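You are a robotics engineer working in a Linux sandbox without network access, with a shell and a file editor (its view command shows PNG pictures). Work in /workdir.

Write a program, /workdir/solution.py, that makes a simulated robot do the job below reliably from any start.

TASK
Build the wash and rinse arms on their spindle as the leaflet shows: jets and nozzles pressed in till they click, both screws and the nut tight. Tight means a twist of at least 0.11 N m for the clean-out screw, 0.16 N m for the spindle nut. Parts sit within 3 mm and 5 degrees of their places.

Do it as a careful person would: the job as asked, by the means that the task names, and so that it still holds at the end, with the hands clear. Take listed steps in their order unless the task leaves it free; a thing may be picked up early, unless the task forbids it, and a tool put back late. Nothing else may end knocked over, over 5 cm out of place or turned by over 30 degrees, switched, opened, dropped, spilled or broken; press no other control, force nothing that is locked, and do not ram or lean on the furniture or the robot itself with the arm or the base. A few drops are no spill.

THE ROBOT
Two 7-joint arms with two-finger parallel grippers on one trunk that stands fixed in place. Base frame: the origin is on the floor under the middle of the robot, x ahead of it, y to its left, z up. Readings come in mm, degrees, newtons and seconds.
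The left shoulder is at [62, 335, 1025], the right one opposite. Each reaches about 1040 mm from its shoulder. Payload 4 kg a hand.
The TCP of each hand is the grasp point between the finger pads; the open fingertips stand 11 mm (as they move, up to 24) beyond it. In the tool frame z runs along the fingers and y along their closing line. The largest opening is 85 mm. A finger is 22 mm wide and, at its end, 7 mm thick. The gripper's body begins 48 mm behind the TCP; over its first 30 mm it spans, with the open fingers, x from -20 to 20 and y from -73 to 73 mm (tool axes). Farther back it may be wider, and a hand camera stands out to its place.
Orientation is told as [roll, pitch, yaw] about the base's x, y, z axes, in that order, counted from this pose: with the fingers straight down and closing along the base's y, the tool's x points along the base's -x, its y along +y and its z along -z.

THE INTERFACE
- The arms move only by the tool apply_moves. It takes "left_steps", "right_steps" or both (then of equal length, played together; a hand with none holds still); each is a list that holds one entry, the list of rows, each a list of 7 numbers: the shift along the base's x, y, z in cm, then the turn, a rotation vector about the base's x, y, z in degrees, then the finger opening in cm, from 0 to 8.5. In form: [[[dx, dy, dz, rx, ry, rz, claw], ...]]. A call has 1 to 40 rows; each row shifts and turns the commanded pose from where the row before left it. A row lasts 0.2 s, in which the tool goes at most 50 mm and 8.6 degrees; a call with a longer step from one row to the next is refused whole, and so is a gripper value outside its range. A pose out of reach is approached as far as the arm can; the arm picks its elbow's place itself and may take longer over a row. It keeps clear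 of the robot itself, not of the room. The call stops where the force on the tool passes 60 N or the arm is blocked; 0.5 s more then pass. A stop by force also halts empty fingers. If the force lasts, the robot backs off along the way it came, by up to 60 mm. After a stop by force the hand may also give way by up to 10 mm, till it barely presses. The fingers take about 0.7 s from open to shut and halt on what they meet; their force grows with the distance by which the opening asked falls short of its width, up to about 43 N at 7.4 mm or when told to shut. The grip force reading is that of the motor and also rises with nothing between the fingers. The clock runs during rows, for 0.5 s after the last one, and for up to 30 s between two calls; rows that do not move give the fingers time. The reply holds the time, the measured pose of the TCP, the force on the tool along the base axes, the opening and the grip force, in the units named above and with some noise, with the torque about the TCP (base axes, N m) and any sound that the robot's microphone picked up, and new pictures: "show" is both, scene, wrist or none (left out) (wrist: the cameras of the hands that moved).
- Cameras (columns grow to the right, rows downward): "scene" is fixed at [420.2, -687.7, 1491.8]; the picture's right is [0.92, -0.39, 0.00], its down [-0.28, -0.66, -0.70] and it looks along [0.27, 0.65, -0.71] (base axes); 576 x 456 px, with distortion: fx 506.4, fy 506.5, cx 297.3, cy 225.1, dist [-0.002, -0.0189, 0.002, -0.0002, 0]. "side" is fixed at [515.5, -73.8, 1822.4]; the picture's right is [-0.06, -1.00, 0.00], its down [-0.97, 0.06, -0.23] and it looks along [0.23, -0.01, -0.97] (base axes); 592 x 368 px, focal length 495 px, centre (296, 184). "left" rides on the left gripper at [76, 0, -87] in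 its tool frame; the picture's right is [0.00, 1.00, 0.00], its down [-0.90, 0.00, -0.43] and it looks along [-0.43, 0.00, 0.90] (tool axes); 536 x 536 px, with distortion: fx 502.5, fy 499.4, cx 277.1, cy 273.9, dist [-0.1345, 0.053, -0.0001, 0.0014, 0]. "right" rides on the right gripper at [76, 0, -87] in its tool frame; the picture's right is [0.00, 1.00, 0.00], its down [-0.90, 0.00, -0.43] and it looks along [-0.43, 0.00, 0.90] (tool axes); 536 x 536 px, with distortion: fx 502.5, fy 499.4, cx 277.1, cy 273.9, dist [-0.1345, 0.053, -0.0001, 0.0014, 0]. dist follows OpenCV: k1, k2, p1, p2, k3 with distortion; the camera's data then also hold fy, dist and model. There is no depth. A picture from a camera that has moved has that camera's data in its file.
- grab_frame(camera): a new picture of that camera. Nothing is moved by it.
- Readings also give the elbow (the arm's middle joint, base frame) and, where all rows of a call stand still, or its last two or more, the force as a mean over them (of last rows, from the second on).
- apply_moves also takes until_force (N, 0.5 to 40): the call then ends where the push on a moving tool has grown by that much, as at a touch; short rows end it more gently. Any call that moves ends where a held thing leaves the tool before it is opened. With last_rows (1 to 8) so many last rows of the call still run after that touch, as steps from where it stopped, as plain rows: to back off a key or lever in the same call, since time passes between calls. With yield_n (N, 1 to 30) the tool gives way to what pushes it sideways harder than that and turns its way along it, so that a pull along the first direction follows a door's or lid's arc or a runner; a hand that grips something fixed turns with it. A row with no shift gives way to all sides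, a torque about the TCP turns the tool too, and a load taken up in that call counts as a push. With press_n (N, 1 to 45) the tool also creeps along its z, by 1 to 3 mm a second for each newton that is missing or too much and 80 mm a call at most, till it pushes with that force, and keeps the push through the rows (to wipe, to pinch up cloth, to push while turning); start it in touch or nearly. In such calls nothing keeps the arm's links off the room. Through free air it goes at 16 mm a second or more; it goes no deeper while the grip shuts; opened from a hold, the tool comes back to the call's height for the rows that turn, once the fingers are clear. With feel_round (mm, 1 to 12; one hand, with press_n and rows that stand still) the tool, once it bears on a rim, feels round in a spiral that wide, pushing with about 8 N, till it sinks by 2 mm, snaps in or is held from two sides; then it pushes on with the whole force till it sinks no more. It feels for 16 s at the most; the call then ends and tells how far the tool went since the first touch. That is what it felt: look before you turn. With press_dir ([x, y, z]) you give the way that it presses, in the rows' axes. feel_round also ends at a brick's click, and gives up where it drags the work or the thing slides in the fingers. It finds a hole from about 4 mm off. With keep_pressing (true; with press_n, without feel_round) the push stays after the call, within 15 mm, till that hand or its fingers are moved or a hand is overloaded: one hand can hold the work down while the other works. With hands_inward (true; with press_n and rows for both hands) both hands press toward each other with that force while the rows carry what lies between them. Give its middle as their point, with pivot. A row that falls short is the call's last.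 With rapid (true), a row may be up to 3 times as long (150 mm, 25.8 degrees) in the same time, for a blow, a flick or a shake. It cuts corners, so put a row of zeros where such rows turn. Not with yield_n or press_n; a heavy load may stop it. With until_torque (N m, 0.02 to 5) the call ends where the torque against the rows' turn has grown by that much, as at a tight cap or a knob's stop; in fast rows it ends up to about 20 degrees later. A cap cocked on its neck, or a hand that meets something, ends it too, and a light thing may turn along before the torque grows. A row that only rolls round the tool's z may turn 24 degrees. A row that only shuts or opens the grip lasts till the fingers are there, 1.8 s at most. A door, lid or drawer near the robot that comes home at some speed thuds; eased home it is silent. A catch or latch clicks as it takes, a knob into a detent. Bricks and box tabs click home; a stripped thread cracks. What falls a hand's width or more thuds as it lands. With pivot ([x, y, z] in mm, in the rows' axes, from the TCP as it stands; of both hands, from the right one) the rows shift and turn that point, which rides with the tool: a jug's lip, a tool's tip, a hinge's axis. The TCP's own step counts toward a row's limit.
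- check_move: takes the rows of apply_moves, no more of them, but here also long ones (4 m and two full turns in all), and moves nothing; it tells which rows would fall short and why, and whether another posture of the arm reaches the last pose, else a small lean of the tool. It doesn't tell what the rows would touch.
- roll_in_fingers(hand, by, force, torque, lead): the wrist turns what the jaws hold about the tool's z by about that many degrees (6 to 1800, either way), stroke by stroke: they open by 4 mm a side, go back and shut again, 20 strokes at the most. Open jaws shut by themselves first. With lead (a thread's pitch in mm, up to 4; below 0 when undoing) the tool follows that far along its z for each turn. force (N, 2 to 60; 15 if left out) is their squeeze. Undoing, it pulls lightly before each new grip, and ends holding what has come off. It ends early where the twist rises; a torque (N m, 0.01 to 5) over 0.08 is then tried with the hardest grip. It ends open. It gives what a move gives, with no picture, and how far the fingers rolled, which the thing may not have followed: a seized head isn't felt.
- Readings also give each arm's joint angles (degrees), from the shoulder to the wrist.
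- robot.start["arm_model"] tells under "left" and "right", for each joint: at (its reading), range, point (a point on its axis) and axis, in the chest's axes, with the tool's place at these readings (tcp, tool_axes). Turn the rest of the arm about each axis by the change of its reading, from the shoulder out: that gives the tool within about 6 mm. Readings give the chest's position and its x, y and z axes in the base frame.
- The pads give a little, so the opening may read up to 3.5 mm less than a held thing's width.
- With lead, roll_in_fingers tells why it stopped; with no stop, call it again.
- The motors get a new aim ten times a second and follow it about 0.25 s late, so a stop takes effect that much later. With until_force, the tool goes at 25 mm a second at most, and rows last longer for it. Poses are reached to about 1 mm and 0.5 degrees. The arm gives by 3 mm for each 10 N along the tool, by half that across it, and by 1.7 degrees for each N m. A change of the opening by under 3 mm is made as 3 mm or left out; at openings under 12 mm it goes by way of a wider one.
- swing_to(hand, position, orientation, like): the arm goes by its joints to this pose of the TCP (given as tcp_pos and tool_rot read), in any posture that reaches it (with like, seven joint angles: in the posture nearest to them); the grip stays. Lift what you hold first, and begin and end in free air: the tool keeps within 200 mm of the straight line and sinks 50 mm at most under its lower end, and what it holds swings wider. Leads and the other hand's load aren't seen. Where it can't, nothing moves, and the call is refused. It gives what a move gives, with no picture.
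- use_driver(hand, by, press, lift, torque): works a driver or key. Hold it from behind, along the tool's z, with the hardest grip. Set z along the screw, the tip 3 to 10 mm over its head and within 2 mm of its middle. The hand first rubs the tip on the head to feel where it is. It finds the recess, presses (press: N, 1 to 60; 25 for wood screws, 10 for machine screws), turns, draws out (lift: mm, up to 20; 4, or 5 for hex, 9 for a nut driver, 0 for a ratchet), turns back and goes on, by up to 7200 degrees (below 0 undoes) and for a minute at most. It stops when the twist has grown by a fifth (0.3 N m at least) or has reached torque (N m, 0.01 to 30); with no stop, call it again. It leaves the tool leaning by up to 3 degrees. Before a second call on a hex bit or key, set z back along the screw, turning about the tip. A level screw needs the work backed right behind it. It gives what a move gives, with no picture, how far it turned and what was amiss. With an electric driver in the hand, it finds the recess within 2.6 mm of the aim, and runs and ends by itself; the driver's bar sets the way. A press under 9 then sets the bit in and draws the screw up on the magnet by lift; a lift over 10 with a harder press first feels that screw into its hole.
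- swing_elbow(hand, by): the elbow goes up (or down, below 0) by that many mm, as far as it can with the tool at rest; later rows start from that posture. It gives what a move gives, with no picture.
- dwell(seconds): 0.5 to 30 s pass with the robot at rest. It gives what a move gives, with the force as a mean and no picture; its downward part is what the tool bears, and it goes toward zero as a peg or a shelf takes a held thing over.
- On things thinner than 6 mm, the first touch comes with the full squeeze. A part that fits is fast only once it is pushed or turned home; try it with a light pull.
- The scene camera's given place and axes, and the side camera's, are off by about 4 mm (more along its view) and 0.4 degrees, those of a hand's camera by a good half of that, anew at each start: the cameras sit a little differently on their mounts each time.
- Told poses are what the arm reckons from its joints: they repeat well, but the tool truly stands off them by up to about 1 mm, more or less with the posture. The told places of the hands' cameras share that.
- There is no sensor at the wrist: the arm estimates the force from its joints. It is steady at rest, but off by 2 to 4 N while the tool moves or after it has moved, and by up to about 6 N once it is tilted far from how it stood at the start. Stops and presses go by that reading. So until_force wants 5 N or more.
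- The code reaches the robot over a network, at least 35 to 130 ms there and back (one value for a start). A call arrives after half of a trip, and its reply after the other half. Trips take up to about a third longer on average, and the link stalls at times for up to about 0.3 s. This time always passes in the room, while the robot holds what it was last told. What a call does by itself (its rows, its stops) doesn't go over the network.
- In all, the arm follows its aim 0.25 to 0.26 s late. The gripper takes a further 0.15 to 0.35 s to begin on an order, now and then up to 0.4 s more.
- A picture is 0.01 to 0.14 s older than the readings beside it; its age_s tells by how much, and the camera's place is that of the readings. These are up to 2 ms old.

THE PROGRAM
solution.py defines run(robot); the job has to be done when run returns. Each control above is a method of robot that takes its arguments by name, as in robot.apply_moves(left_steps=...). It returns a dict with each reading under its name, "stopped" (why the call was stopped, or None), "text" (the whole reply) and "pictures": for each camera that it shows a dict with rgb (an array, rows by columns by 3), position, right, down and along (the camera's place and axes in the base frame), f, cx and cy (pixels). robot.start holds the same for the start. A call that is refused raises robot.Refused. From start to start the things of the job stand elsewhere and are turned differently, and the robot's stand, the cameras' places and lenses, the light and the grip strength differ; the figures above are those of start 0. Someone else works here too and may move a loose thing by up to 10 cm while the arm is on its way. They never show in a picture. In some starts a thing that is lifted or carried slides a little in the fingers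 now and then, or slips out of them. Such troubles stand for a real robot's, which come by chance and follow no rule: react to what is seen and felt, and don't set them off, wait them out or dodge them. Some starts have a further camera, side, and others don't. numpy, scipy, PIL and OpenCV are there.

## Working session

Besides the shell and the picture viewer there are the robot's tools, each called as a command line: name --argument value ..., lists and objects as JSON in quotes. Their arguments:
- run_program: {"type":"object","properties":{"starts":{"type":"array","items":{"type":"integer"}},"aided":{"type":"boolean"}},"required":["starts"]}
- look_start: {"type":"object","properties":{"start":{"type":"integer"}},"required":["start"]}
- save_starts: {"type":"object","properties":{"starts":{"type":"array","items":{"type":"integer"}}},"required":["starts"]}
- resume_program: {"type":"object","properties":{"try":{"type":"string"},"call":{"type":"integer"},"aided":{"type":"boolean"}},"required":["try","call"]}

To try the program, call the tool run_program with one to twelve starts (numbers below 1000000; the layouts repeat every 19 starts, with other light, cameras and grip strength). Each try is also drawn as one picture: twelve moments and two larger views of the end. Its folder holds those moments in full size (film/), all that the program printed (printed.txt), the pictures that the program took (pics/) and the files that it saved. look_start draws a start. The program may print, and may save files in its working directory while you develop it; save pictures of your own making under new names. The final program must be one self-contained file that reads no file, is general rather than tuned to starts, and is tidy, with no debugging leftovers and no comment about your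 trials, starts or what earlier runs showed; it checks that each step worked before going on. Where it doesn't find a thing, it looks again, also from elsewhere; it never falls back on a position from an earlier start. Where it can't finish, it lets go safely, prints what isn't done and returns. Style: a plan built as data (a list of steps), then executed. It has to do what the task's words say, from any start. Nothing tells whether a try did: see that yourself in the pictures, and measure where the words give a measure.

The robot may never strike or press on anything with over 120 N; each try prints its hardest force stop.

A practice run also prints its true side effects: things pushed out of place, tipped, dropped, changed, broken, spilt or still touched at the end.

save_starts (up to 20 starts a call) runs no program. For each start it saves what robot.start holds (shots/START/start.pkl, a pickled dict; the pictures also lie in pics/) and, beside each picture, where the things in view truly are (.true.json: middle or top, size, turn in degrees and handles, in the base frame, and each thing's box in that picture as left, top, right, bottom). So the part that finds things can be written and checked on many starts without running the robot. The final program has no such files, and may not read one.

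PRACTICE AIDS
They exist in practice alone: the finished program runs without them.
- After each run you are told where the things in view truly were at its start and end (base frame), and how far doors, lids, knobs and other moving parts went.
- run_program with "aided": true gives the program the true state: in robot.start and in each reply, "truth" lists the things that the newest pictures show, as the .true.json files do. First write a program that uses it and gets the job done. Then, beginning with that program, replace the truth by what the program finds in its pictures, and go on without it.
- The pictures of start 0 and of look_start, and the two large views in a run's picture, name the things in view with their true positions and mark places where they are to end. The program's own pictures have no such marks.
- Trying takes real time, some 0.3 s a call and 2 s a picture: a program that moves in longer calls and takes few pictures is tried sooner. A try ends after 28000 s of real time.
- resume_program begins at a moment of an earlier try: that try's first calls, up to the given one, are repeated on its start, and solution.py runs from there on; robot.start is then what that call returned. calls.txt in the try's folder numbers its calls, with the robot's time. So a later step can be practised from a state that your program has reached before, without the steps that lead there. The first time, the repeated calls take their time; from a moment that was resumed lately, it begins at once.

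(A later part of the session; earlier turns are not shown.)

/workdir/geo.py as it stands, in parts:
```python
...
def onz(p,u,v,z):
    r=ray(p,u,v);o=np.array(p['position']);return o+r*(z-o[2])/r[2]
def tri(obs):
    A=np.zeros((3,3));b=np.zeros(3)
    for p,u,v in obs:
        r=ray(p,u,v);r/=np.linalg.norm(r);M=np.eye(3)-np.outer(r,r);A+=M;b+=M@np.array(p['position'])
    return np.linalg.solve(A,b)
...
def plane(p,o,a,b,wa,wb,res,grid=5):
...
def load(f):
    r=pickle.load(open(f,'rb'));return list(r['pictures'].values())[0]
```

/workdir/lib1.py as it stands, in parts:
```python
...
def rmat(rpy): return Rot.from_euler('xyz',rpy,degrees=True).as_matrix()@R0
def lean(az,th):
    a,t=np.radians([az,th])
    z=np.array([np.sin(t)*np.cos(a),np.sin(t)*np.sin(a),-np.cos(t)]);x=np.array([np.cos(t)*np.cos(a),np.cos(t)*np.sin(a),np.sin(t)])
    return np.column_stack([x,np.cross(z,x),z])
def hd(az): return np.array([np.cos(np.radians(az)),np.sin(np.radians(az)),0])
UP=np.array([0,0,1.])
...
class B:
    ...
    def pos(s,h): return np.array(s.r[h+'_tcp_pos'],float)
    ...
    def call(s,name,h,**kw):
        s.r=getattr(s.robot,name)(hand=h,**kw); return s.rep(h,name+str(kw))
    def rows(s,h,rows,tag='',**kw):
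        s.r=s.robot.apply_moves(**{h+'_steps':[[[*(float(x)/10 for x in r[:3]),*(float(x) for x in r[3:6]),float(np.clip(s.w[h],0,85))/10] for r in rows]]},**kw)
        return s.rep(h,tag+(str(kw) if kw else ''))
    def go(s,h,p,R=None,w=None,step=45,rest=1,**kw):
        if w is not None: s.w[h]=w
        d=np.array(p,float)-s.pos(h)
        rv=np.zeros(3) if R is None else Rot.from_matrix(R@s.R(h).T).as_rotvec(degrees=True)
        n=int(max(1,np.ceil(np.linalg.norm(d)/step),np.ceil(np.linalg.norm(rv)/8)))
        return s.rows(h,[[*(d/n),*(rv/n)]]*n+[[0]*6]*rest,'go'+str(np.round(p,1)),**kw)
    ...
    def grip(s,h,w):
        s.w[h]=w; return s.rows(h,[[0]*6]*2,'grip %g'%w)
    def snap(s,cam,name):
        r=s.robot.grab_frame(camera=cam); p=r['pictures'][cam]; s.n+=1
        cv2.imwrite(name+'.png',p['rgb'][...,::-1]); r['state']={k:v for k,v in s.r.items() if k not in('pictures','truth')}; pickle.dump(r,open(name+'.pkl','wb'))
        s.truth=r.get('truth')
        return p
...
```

View /workdir/v/a.png

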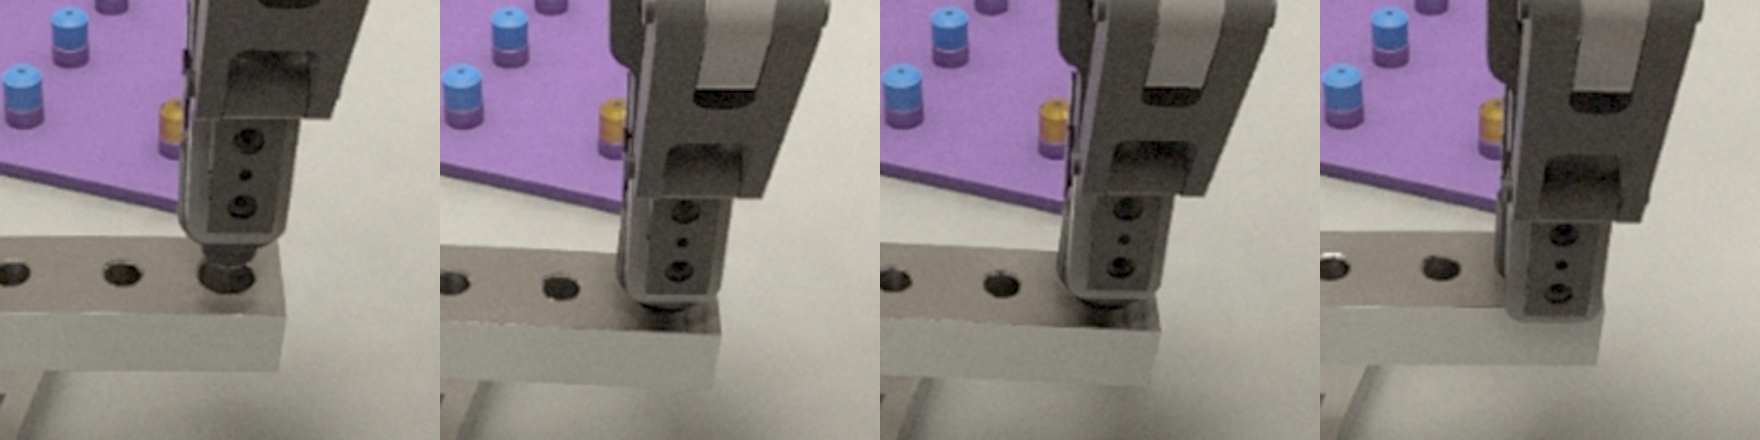

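```bash
cd /workdir; cat > t6.py <<'E'
def run(robot):
    b=B(robot); b.n=119; h='right'
    b.go(h,b.pos(h)+UP*60)
    b.go(h,b.pos(h),rmat([0,0,-30])); b.go(h,b.pos(h),rmat([0,0,-130]))
    R=lean(17,0)
    for k,(c,rad) in enumerate([((725,-265),100),((725,-315),72),((725,-365),44)]):
        c=np.array([*c,769.])+[0.5,-0.3,0]
        b.go(h,c+UP*130,R,w=26)
        b.go(h,c+UP*40,R); b.go(h,c+UP*(24.7-9),R,step=10); b.grip(h,0); 
        b.go(h,c+UP*40,step=10); b.go(h,c+UP*130); b.snap(h,f'j{k}_0')
        t=[t for t in b.truth if t['name']=='wash arm'][0]
        H=np.array([*t['centre'][:2],0])+rad*hd(t['yaw'])+[0.7,-0.3,0]
        b.go(h,H+UP*890,R); b.go(h,H+UP*865,R); b.snap(h,f'j{k}_1'); b.snap('left',f'j{k}_2')
        def show():
            for t in b.truth:
                if t['name'] in('wash arm','spindle stand','thrust washer') or (t['name']=='wash jet' and t['centre'][2]>790): print('    TRUE',t['name'],t['centre'],t['yaw'],t['tilt'],t['foot_top_z'])
        show()
        b.go(h,H+UP*835,step=2,until_force=5); b.snap('left',f'j{k}_3'); show()
        for f in (8,12,16,22,30,40):
            r=b.rows(h,[[0]*6]*6,press_n=f); b.snap('left',f'j{k}_4'); show()
            if 'click' in r['text']: break
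        b.go(h,b.pos(h)+UP*7,step=2); b.grip(h,26); b.go(h,b.pos(h)+UP*50); b.snap('left',f'j{k}_5'); show()
    t=[t for t in b.truth if t['name']=='clean-out screw' and t['centre'][2]>790][0]
    H=np.array([*t['centre'][:2],0])+[0.5,0,0]
    b.go(h,H+UP*890,R,w=36); b.go(h,H+UP*857,R,step=10)
    for q in (0.16,0.25,0.35,0.5,0.7,1.0,1.5):
        r=b.call('roll_in_fingers',h,by=90,force=15,torque=q,lead=2); b.snap('left',f's8'); b.show('screw','wash arm')
E
cat lib1.py t6.py > solution.py
```

```text
(no output)
```

resume_program --try "006_start0" --call 119 --aided true

```text
start 0: the program crashed; ended at 297 s after 15 calls; force stops 0; side effects: none; picture: runs/007_start0/film.png
truly, at the start (base frame, mm): spindle stand middle [719.0, -73.0, 820.0], turned -85.0 degrees; thrust washer middle [633.0, 357.0, 752.0], turned -90.0 degrees; bearing bush middle [634.0, 299.0, 765.0], turned -90.0 degrees; wash arm middle [788.0, 246.0, 764.0], turned -90.0 degrees; arm spacer middle [634.0, 245.0, 759.0], turned -90.0 degrees; rinse arm middle [714.0, 245.0, 760.0], turned -90.0 degrees; top washer middle [634.0, 191.0, 752.0], turned -90.0 degrees; clean-out screw middle [790.0, -420.0, 765.0], turned -90.0 degrees; clean-out screw middle [725.0, -420.0, 765.0], turned -90.0 degrees; wash jet middle [790.0, -265.0, 759.0], turned -90.0 degrees; wash jet middle [790.0, -315.0, 759.0], turned -90.0 degrees; wash jet middle [790.0, -365.0, 759.0], turned -90.0 degrees; wash jet middle [725.0, -265.0, 759.0], turned -90.0 degrees; wash jet middle [725.0, -315.0, 759.0], turned -90.0 degrees; wash jet middle [725.0, -365.0, 759.0], turned -90.0 degrees; rinse nozzle middle [660.0, -265.0, 758.0], turned -90.0 degrees
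truly, at the end (base frame, mm): spindle stand middle [719.0, -73.0, 820.0], turned -85.0 degrees; thrust washer middle [719.0, -73.0, 790.0], turned -119.0 degrees; bearing bush middle [719.0, -73.0, 812.0], turned -133.0 degrees; wash arm middle [719.0, -72.0, 811.0], turned -163.0 degrees; arm spacer middle [634.0, 246.0, 759.0], turned -90.0 degrees; rinse arm middle [714.0, 246.0, 760.0], turned -90.0 degrees; top washer middle [634.0, 192.0, 752.0], turned -90.0 degrees; clean-out screw middle [789.0, -420.0, 765.0], turned -90.0 degrees; clean-out screw middle [599.0, -109.0, 827.0], turned -92.0 degrees; wash jet middle [790.0, -265.0, 759.0], turned -90.0 degrees; wash jet middle [790.0, -315.0, 759.0], turned -90.0 degrees; wash jet middle [790.0, -365.0, 759.0], turned -90.0 degrees; wash jet middle [725.0, -265.0, 759.0], turned -90.0 degrees; wash jet middle [725.0, -315.0, 759.0], turned -90.0 degrees; wash jet middle [725.0, -365.0, 759.0], turned -90.0 degrees; rinse nozzle middle [660.0, -265.0, 758.0], turned -90.0 degrees
[0.0, -0.1, -15.4] F [-0.5, -0.4, 0.9] T [0.13, -0.06, -0.05] w 0.0 32.3 t 288.5  
127 r go[ 725.5 -265.3  809. ] -> [725.9, -264.5, 808.6] [-0.1, -0.1, -15.4] F [0.0, -0.7, 0.0] T [-0.04, 0.04, 0.05] w 0.0 31.6 t 293.9  
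128 r go[ 725.5 -265.3  899. ] -> [725.0, -264.2, 868.7] [0.0, -0.2, -15.4] F [0.2, -0.9, -0.4] T [0.05, 0.01, -0.1] w 0.0 32.0 t 295.0 right hand out of reach, approached as far as the arm can: row 3 (row 3: joint 7 at its end (1 is at the shoulder); short by 30.0 mm and 0.0 degrees) 
130 r go[ 624.1 -101.5  890. ] -> [724.0, -262.7, 868.3] [-0.1, -0.2, -15.4] F [-0.8, 0.0, 0.4] T [0.05, -0.26, -0.05] w 0.0 32.2 t 295.9 right hand out of reach, approached as far as the arm can: row 1 (row 1: joint 7 at its end (1 is at the shoulder); short by 8.0 mm and 8.0 degrees) 
131 r go[ 624.1 -101.5  865. ] -> [722.4, -260.8, 868.4] [-0.1, -0.2, -15.4] F [-0.7, -0.8, 1.0] T [0.24, -0.18, -0.16] w 0.0 32.0 t 296.7 right hand out of reach, approached as far as the arm can: row 1 (row 1: joint 7 at its end (1 is at the shoulder); short by 8.0 mm and 8.0 degrees) 
    TRUE spindle stand [719.0, -73.0, 820.0] -85.0 0 [740.0, 900.0]
    TRUE thrust washer [719.0, -73.0, 790.0] -119.0 0 [786.0, 795.0]
    TRUE wash arm [719.0, -72.0, 811.0] -163.0 0 [795.0, 828.0]
Traceback (most recent call last):
  File "solution.py", line 66, in run
    b.go(h,H+UP*835,step=2,until_force=5); b.snap('left',f'j{k}_3'); show()
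    ~~~~^^^^^^^^^^^^^^^^^^^^^^^^^^^^^^^^^
  File "solution.py", line 34, in go
    return s.rows(h,[[*(d/n),*(rv/n)]]*n+[[0]*6]*rest,'go'+str(np.round(p,1)),**kw)
           ~~~~~~^^^^^^^^^^^^^^^^^^^^^^^^^^^^^^^^^^^^^^^^^^^^^^^^^^^^^^^^^^^^^^^^^^
  File "solution.py", line 27, in rows
    s.r=s.robot.apply_moves(**{h+'_steps':[[[*(float(x)/10 for x in r[:3]),*(float(x) for x in r[3:6]),float(np.clip(s.w[h],0,85))/10] for r in rows]]},**kw)
        ~~~~~~~~~~~~~~~~~~~^^^^^^^^^^^^^^^^^^^^^^^^^^^^^^^^^^^^^^^^^^^^^^^^^^^^^^^^^^^^^^^^^^^^^^^^^^^^^^^^^^^^^^^^^^^^^^^^^^^^^^^^^^^^^^^^^^^^^^^^^^^^^^^^^^
Refused: the rows must be a list of 1 to 40 entries
```

```bash
cd /workdir; cat >> lib1.py <<'E'
    def unroll(s,h,to=0):
        d=(to-s.r[h+'_joint angles'][6])*(1 if h=='left' else -1)
        n=int(abs(d)//22+1); z=s.R(h)[:,2]
        return s.rows(h,[[0,0,0,*(z*d/n)]]*n,'unroll')
E
python3 - <<'E'
s=open('t6.py').read()
s=s.replace("    b.go(h,b.pos(h),rmat([0,0,-30])); b.go(h,b.pos(h),rmat([0,0,-130]))\n","    b.unroll(h)\n")
open('t6.py','w').write(s)
E
cat lib1.py t6.py > solution.py
```

```text
(no output)
```

resume_program --try "006_start0" --call 119 --aided true

```text
start 0: the program ran to its end; ended at 488 s after 105 calls; force stops 0; side effects: none; picture: runs/008_start0/film.png
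truly, at the start (base frame, mm): spindle stand middle [719.0, -73.0, 820.0], turned -85.0 degrees; thrust washer middle [633.0, 357.0, 752.0], turned -90.0 degrees; bearing bush middle [634.0, 299.0, 765.0], turned -90.0 degrees; wash arm middle [788.0, 246.0, 764.0], turned -90.0 degrees; arm spacer middle [634.0, 245.0, 759.0], turned -90.0 degrees; rinse arm middle [714.0, 245.0, 760.0], turned -90.0 degrees; top washer middle [634.0, 191.0, 752.0], turned -90.0 degrees; clean-out screw middle [790.0, -420.0, 765.0], turned -90.0 degrees; clean-out screw middle [725.0, -420.0, 765.0], turned -90.0 degrees; wash jet middle [790.0, -265.0, 759.0], turned -90.0 degrees; wash jet middle [790.0, -315.0, 759.0], turned -90.0 degrees; wash jet middle [790.0, -365.0, 759.0], turned -90.0 degrees; wash jet middle [725.0, -265.0, 759.0], turned -90.0 degrees; wash jet middle [725.0, -315.0, 759.0], turned -90.0 degrees; wash jet middle [725.0, -365.0, 759.0], turned -90.0 degrees; rinse nozzle middle [660.0, -265.0, 758.0], turned -90.0 degrees
truly, at the end (base frame, mm): spindle stand middle [719.0, -73.0, 820.0], turned -85.0 degrees; thrust washer middle [719.0, -73.0, 790.0], turned -128.0 degrees; bearing bush middle [718.0, -73.0, 812.0], turned -169.0 degrees; wash arm middle [718.0, -73.0, 811.0], turned 150.0 degrees; arm spacer middle [634.0, 246.0, 759.0], turned -90.0 degrees; rinse arm middle [714.0, 246.0, 760.0], turned -90.0 degrees; top washer middle [634.0, 192.0, 752.0], turned -90.0 degrees; clean-out screw middle [789.0, -420.0, 765.0], turned -90.0 degrees; clean-out screw middle [609.0, -10.0, 827.0], turned -139.0 degrees; wash jet middle [790.0, -265.0, 759.0], turned -90.0 degrees; wash jet middle [790.0, -315.0, 759.0], turned -90.0 degrees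; wash jet middle [790.0, -365.0, 759.0], turned -90.0 degrees; wash jet middle [632.0, -23.0, 824.0], turned -133.0 degrees; wash jet middle [656.0, -37.0, 824.0], turned -133.0 degrees; wash jet middle [680.0, -51.0, 824.0], turned -131.0 degrees; rinse nozzle middle [660.0, -265.0, 758.0], turned -90.0 degrees
7.0, 827.0] -96.0 0 [810.0, 843.0]
215 r roll_in_fingers{'by': 90, 'force': 15, 'torque': 0.35, 'lead': 2} -> [596.3, -94.1, 857.9] [-0.5, -0.1, 179.6] F [-0.3, -0.9, -0.4] T [0.14, -0.07, -0.03] w 38.5 0.0 t 419.1 fingers rolled: 2.0|strokes: 2|stopped: the twist at the wrist rose to the torque asked for the twist at the wrist rose to the torque asked for
    TRUE wash arm [720.0, -72.0, 811.0] -170.0 0 [795.0, 828.0]
    TRUE clean-out screw [789.0, -420.0, 765.0] -90.0 0 [748.0, 781.0]
    TRUE clean-out screw [596.0, -94.0, 827.0] -99.0 0 [810.0, 843.0]
217 r roll_in_fingers{'by': 90, 'force': 15, 'torque': 0.5, 'lead': 2} -> [595.1, -91.1, 857.6] [-1.2, -0.2, 168.5] F [0.3, 0.3, 0.5] T [-0.07, 0.01, -0.11] w 38.5 0.1 t 431.1 fingers rolled: 8.0|strokes: 2|stopped: the twist at the wrist rose to the torque asked for the twist at the wrist rose to the torque asked for
    TRUE wash arm [718.0, -72.0, 811.0] -172.0 0 [795.0, 828.0]
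    TRUE clean-out screw [789.0, -420.0, 765.0] -90.0 0 [748.0, 781.0]
    TRUE clean-out screw [594.0, -90.0, 827.0] -98.0 0 [810.0, 843.0]
219 r roll_in_fingers{'by': 90, 'force': 15, 'torque': 0.7, 'lead': 2} -> [594.8, -76.0, 858.7] [-0.9, -1.2, 125.6] F [-0.3, -1.5, 0.4] T [0.19, -0.1, -0.13] w 38.5 0.0 t 445.6 fingers rolled: 30.0|strokes: 2|stopped: the twist at the wrist rose to the torque asked for the twist at the wrist rose to the torque asked for
    TRUE wash arm [719.0, -73.0, 811.0] -180.0 0 [795.0, 828.0]
    TRUE clean-out screw [789.0, -420.0, 765.0] -90.0 0 [748.0, 781.0]
    TRUE clean-out screw [593.0, -74.0, 827.0] -109.0 0 [810.0, 843.0]
221 r roll_in_fingers{'by': 90, 'force': 15, 'torque': 1.0, 'lead': 2} -> [593.6, -51.0, 859.1] [1.5, -1.1, 35.7] F [-2.3, -0.3, -0.7] T [0.11, -0.06, -0.1] w 38.5 1.3 t 454.4 fingers rolled: 90.0|strokes: 2 
    TRUE wash arm [720.0, -74.0, 812.0] 163.0 0 [795.0, 828.0]
    TRUE clean-out screw [789.0, -420.0, 765.0] -90.0 0 [748.0, 781.0]
    TRUE clean-out screw [599.0, -37.0, 827.0] -126.0 0 [810.0, 843.0]
223 r roll_in_fingers{'by': 90, 'force': 15, 'torque': 1.5, 'lead': 2} -> [589.8, -49.4, 857.5] [-0.4, -1.8, 84.7] F [0.1, -1.1, 0.7] T [0.12, 0.0, 0.02] w 0.0 33.4 t 488.1 fingers rolled: 11.0|strokes: 1|stopped: the grip shut on nothing the grip shut on nothing
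    TRUE wash arm [718.0, -73.0, 811.0] 150.0 0 [795.0, 828.0]
    TRUE clean-out screw [789.0, -420.0, 765.0] -90.0 0 [748.0, 781.0]
    TRUE clean-out screw [609.0, -10.0, 827.0] -139.0 0 [810.0, 843.0]
```

```bash
cd /workdir; R=runs/008_start0; python3 - <<'E'
import re
L=open('runs/008_start0/printed.txt').read().split('\n')
for l in L:
    if 'TRUE' in l:
        if 'thrust' in l or '789.0' in l or ('stand' in l and '-85.0 0 [740.0, 900.0]' in l): continue
        print(l[9:].replace('.0',''),end=' || ')
    elif 'until' in l or 'press' in l or 'roll_in' in l or 'grip' in l or 'heard' in l:
        print('\n'+re.sub(r'stopped in row \d+ \(right hand\): ','',l)[:210])
E
```

```text
125 r grip 0 -> [725.7, -265.6, 784.5] [0.2, 0.1, -163.3] F [-1.4, -0.1, 0.9] T [0.0, -0.33, -0.05] w 16.1 43.2 t 287.9  
wash arm [719, -72, 811] -163 0 [795, 828] || wash jet [623, -101, 840] -90 0 [829, 850] || 
133 r go[ 624.1 -101.5  835. ]{'until_force': 5} -> [623.4, -101.6, 844.3] [0.0, -0.1, -162.9] F [-0.4, -1.6, 1.0] T [0.3, -0.07, -0.09] w 16.1 43.1 t 297.2 the force on the tool changed by as much as was asked
wash arm [718, -73, 813] -164 4 [786, 840] || wash jet [622, -101, 819] -90 0 [808, 830] || 
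135 r {'press_n': 8} -> [623.6, -101.2, 842.6] [0.0, -0.1, -162.9] F [-5.1, -1.9, 7.8] T [0.12, -0.11, -0.04] w 16.1 42.9 t 299.1  
wash arm [719, -73, 813] -164 5 [784, 842] || wash jet [622, -101, 817] -90 0 [807, 828] || 
137 r {'press_n': 12} -> [623.3, -100.5, 842.0] [-0.1, 0.0, -162.8] F [-6.3, -2.3, 12.0] T [0.12, -0.07, -0.05] w 16.1 43.0 t 301.0  
wash arm [719, -73, 813] -164 5 [783, 843] || wash jet [622, -100, 817] -89 0 [806, 827] || 
139 r {'press_n': 16} -> [623.4, -100.8, 841.5] [-0.1, 0.0, -162.8] F [-7.7, -2.6, 15.6] T [0.15, -0.04, -0.05] w 16.1 42.5 t 302.9  
wash arm [719, -73, 813] -164 6 [783, 844] || wash jet [622, -100, 816] -89 0 [806, 827] || 
141 r {'press_n': 22} -> [623.1, -100.0, 840.6] [-0.1, 0.1, -162.8] F [-9.1, -3.3, 21.6] T [0.1, 0.06, -0.03] w 16.1 42.9 t 304.8  
wash arm [719, -73, 813] -164 6 [782, 845] || wash jet [622, -100, 815] -89 0 [805, 826] || 
143 r {'press_n': 30} -> [622.8, -99.8, 837.4] [0.0, 0.2, -162.9] F [-11.4, -5.1, 29.1] T [0.05, 0.21, -0.08] w 16.1 42.7 t 306.7 heard: snap 
wash arm [719, -73, 813] -165 7 [781, 846] || wash jet [621, -99, 814] -88 6 [803, 825] || 
145 r {'press_n': 40} -> [622.5, -99.5, 836.8] [0.1, 0.4, -163.0] F [-17.7, -7.4, 41.2] T [0.05, 0.17, -0.15] w 15.7 43.0 t 308.6  
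wash arm [719, -73, 813] -165 7 [780, 847] || wash jet [621, -99, 813] -88 6 [802, 825] || 
148 r grip 26 -> [622.7, -99.6, 839.8] [0.0, 0.2, -163.0] F [0.4, -0.3, 1.8] T [0.0, 0.08, -0.1] w 26.2 0.0 t 312.6  
wash arm [719, -72, 811] -163 0 [795, 828] || wash jet [624, -102, 824] -85 0 [813, 834] || 
154 r grip 0 -> [726.2, -314.9, 785.6] [0.1, -0.1, -163.3] F [-0.3, -0.4, -0.4] T [0.0, 0.03, -0.06] w 16.1 43.1 t 320.2  
wash arm [719, -72, 811] -163 0 [795, 828] || wash jet [624, -102, 824] -85 0 [813, 834] || wash jet [650, -94, 838] -90 0 [828, 849] || 
162 r go[650.8 -93.4 835. ]{'until_force': 5} -> [650.5, -93.3, 847.4] [0.2, 0.1, -163.3] F [-1.0, -2.3, 1.2] T [0.3, -0.18, 0.05] w 16.1 42.3 t 329.4 the force on the tool changed by as much as was asked; the 
wash arm [719, -73, 813] -164 5 [785, 840] || wash jet [622, -101, 817] -86 5 [806, 828] || wash jet [649, -93, 821] -90 0 [810, 831] || 
164 r {'press_n': 8} -> [650.7, -92.3, 846.4] [0.1, 0.2, -163.3] F [-2.9, -3.0, 7.9] T [0.33, -0.13, 0.06] w 16.1 42.3 t 331.3  
wash arm [719, -73, 813] -165 5 [784, 842] || wash jet [622, -100, 816] -87 5 [805, 828] || wash jet [649, -92, 820] -90 0 [809, 831] || 
166 r {'press_n': 12} -> [650.7, -92.3, 846.0] [0.1, 0.3, -163.3] F [-4.0, -2.7, 11.7] T [0.29, -0.2, 0.08] w 16.1 42.7 t 333.2  
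wash arm [719, -73, 813] -165 5 [784, 842] || wash jet [622, -100, 816] -87 5 [805, 827] || wash jet [649, -92, 820] -90 1 [809, 830] || 
168 r {'press_n': 16} -> [650.6, -92.5, 845.7] [0.1, 0.3, -163.3] F [-6.1, -2.6, 15.5] T [0.2, -0.03, 0.07] w 16.1 43.0 t 335.1  
wash arm [719, -73, 813] -165 5 [784, 843] || wash jet [622, -100, 816] -87 5 [804, 827] || wash jet [649, -92, 819] -90 0 [809, 830] || 
170 r {'press_n': 22} -> [649.7, -92.3, 844.6] [0.2, 0.3, -163.3] F [-9.1, -4.0, 20.8] T [0.06, 0.05, 0.03] w 16.1 42.7 t 337.0 heard: snap 
wash arm [719, -73, 813] -165 5 [783, 843] || wash jet [621, -99, 816] -87 5 [804, 827] || wash jet [648, -92, 818] -89 5 [807, 829] || 
172 r {'press_n': 30} -> [649.6, -91.8, 844.2] [0.0, 0.4, -163.3] F [-11.9, -4.4, 29.6] T [0.05, 0.18, 0.05] w 16.1 42.8 t 338.9  
wash arm [719, -73, 813] -166 6 [782, 844] || wash jet [621, -98, 815] -88 6 [804, 826] || wash jet [648, -91, 818] -89 5 [807, 829] || 
174 r {'press_n': 40} -> [650.4, -91.2, 840.8] [0.2, 0.8, -163.4] F [-13.2, -5.5, 38.7] T [0.04, 0.17, -0.1] w 15.7 42.9 t 340.8  
wash arm [719, -73, 813] -166 6 [782, 845] || wash jet [621, -98, 815] -88 6 [803, 826] || wash jet [648, -91, 818] -88 6 [806, 829] || 
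177 r grip 26 -> [650.6, -91.7, 842.9] [0.3, 0.5, -163.4] F [-0.2, -1.2, 1.7] T [0.23, -0.07, -0.04] w 26.2 0.2 t 344.7  
wash arm [720, -73, 811] -165 0 [795, 828] || wash jet [623, -98, 824] -87 0 [813, 834] || wash jet [650, -91, 824] -87 0 [813, 834] || 
183 r grip 0 -> [725.1, -365.0, 784.9] [0.0, 0.1, -163.4] F [-1.5, -0.4, -0.6] T [0.1, -0.25, -0.1] w 16.1 42.5 t 352.4  
wash arm [720, -73, 811] -165 0 [795, 828] || wash jet [623, -98, 824] -87 0 [813, 834] || wash jet [650, -91, 824] -87 0 [813, 834] || wash jet [677, -84, 839] -89 0 [828, 849] || 
191 r go[678.2 -84.7 835. ]{'until_force': 5} -> [678.1, -84.4, 850.8] [-0.1, -0.3, -163.1] F [-0.5, -1.0, 1.9] T [0.15, -0.01, -0.07] w 16.1 42.4 t 362.1 the force on the tool changed by as much as was asked; 
wash arm [720, -73, 811] -165 0 [795, 828] || wash jet [623, -98, 823] -87 0 [813, 834] || wash jet [650, -91, 823] -87 0 [813, 834] || wash jet [677, -84, 825] -89 0 [814, 835] || 
193 r {'press_n': 8} -> [677.1, -84.3, 848.7] [-0.1, -0.3, -163.0] F [-2.9, -1.3, 7.4] T [0.14, 0.06, 0.06] w 16.1 42.6 t 363.9  
wash arm [719, -73, 813] -166 4 [786, 840] || wash jet [621, -98, 817] -88 4 [806, 828] || wash jet [648, -91, 819] -88 4 [808, 831] || wash jet [676, -84, 823] -89 0 [812, 833] || 
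195 r {'press_n': 12} -> [676.8, -84.0, 848.2] [-0.1, -0.3, -163.0] F [-4.7, -1.8, 11.6] T [0.14, 0.1, 0.05] w 16.1 42.5 t 365.9  
wash arm [719, -73, 813] -166 5 [785, 841] || wash jet [621, -97, 817] -88 5 [805, 828] || wash jet [648, -90, 819] -88 5 [808, 830] || wash jet [676, -83, 822] -89 0 [812, 833] || 
197 r {'press_n': 16} -> [676.8, -83.7, 848.2] [-0.1, -0.2, -163.0] F [-6.1, -2.4, 15.6] T [0.13, 0.15, 0.06] w 16.1 43.0 t 367.8  
wash arm [719, -73, 813] -167 5 [784, 841] || wash jet [621, -96, 816] -89 5 [805, 828] || wash jet [648, -90, 819] -89 5 [808, 830] || wash jet [676, -83, 822] -89 0 [812, 833] || 
199 r {'press_n': 22} -> [676.6, -83.2, 847.8] [-0.1, 0.0, -163.1] F [-7.8, -2.2, 21.6] T [0.04, 0.19, 0.02] w 16.1 42.6 t 369.6  
wash arm [719, -73, 813] -167 5 [784, 842] || wash jet [620, -95, 816] -89 5 [805, 827] || wash jet [648, -89, 819] -89 5 [807, 830] || wash jet [676, -83, 822] -89 0 [811, 832] || 
201 r {'press_n': 30} -> [676.7, -83.3, 847.6] [-0.1, 0.0, -163.0] F [-12.5, -3.6, 30.3] T [0.01, 0.26, 0.0] w 16.1 42.6 t 371.6  
wash arm [719, -73, 813] -167 5 [784, 842] || wash jet [620, -95, 816] -90 5 [805, 827] || wash jet [648, -89, 818] -90 5 [807, 830] || wash jet [675, -82, 822] -89 0 [811, 832] || 
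203 r {'press_n': 40} -> [676.8, -83.3, 844.2] [0.0, 0.5, -163.4] F [-13.9, -6.1, 38.1] T [-0.03, 0.12, -0.03] w 15.7 42.9 t 373.4 heard: snap 
wash arm [719, -73, 813] -167 5 [783, 842] || wash jet [620, -95, 816] -90 5 [804, 827] || wash jet [648, -89, 818] -90 5 [807, 830] || wash jet [675, -83, 821] -88 5 [810, 832] || 
206 r grip 26 -> [677.4, -82.8, 845.4] [-0.2, 0.0, -163.5] F [-0.9, -1.2, 3.1] T [-0.04, -0.12, -0.03] w 26.9 0.4 t 377.9  
wash arm [720, -73, 811] -167 0 [795, 828] || wash jet [622, -95, 824] -89 0 [813, 834] || wash jet [650, -89, 824] -89 0 [813, 834] || wash jet [677, -83, 824] -88 0 [813, 834] || 
211 r roll_in_fingers{'by': 90, 'force': 15, 'torque': 0.16, 'lead': 2} -> [597.9, -99.3, 857.3] [0.0, 0.0, -165.7] F [0.0, -0.8, -0.4] T [0.09, -0.09, -0.01] w 38.5 0.1 t 394.4 fingers rolled: 2.0|strokes: 2|s
wash arm [720, -73, 811] -168 0 [795, 828] || clean-out screw [597, -100, 827] -97 0 [810, 843] || 
213 r roll_in_fingers{'by': 90, 'force': 15, 'torque': 0.25, 'lead': 2} -> [597.1, -97.0, 857.6] [-0.2, -0.1, -170.3] F [-0.3, -0.7, 0.8] T [0.13, -0.15, -0.05] w 38.5 0.1 t 406.7 fingers rolled: 2.0|strokes: 2
wash arm [719, -72, 811] -169 0 [795, 828] || clean-out screw [596, -97, 827] -96 0 [810, 843] || 
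215 r roll_in_fingers{'by': 90, 'force': 15, 'torque': 0.35, 'lead': 2} -> [596.3, -94.1, 857.9] [-0.5, -0.1, 179.6] F [-0.3, -0.9, -0.4] T [0.14, -0.07, -0.03] w 38.5 0.0 t 419.1 fingers rolled: 2.0|strokes: 2
wash arm [720, -72, 811] -170 0 [795, 828] || clean-out screw [596, -94, 827] -99 0 [810, 843] || 
217 r roll_in_fingers{'by': 90, 'force': 15, 'torque': 0.5, 'lead': 2} -> [595.1, -91.1, 857.6] [-1.2, -0.2, 168.5] F [0.3, 0.3, 0.5] T [-0.07, 0.01, -0.11] w 38.5 0.1 t 431.1 fingers rolled: 8.0|strokes: 2|sto
wash arm [718, -72, 811] -172 0 [795, 828] || clean-out screw [594, -90, 827] -98 0 [810, 843] || 
219 r roll_in_fingers{'by': 90, 'force': 15, 'torque': 0.7, 'lead': 2} -> [594.8, -76.0, 858.7] [-0.9, -1.2, 125.6] F [-0.3, -1.5, 0.4] T [0.19, -0.1, -0.13] w 38.5 0.0 t 445.6 fingers rolled: 30.0|strokes: 2|s
wash arm [719, -73, 811] -180 0 [795, 828] || clean-out screw [593, -74, 827] -109 0 [810, 843] || 
221 r roll_in_fingers{'by': 90, 'force': 15, 'torque': 1.0, 'lead': 2} -> [593.6, -51.0, 859.1] [1.5, -1.1, 35.7] F [-2.3, -0.3, -0.7] T [0.11, -0.06, -0.1] w 38.5 1.3 t 454.4 fingers rolled: 90.0|strokes: 2 
wash arm [720, -74, 812] 163 0 [795, 828] || clean-out screw [599, -37, 827] -126 0 [810, 843] || 
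223 r roll_in_fingers{'by': 90, 'force': 15, 'torque': 1.5, 'lead': 2} -> [589.8, -49.4, 857.5] [-0.4, -1.8, 84.7] F [0.1, -1.1, 0.7] T [0.12, 0.0, 0.02] w 0.0 33.4 t 488.1 fingers rolled: 11.0|strokes: 1|stopp
wash arm [718, -73, 811] 150 0 [795, 828] || clean-out screw [609, -10, 827] -139 0 [810, 843] || 
```

```bash
cd /workdir; python3 -c "
from geo import *
R='runs/002_start0/'
p1=load(R+'p1.pkl');p2=load(R+'p2.pkl');p6=load(R+'p6.pkl');p8=load(R+'p8.pkl');p7=load(R+'p7.pkl');s2=load('runs/003_start0/side2.pkl')
s=536/900
print('nut',tri([(p1,146*s,463*s),(s2,(1173-880)*536/440,(664-440)*536/440)]))
print('green',tri([(p1,468*s,433*s),(s2,(1214-880)*536/440,(591-440)*536/440)]))
for u,v in [(203,277),(370,275),(541,274),(709,277)]: print(onz(p6,u*s,v*s,768))
for u,v in [(379,473),(533,473),(686,473),(387,634),(526,634),(665,633)]: print(onz(p6,u*s,v*s,769))
a=plane(p6,[725,-342,748],[0,1,0],[1,0,0],130,120,0.3,10)
m=pickle.load(open('shots/0/start.pkl','rb'))['pictures']['side']
b=plane(m,[715,245,748],[0,1,0],[1,0,0],180,144,0.36,10)
cv2.imwrite('v/a.png',np.hstack([a,b]))
"

```

```text
nut [649.880454   117.10687013 735.2208165 ]
green [641.11544359 189.46858897 741.31149848]
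[ 660.81407384 -418.96591217  768.        ]
[ 660.88990857 -368.8295357   768.        ]
[ 660.69708943 -318.46141926  768.        ]
[ 661.13198033 -268.3305268   768.        ]
[ 725.95430019 -368.82351822  769.        ]
[ 725.99662267 -318.78956092  769.        ]
[ 726.08343433 -268.56357159  769.        ]
[ 791.2151508  -369.06561342  769.        ]
[ 791.19651945 -318.98078531  769.        ]
[ 791.28682059 -268.48846816  769.        ]
```

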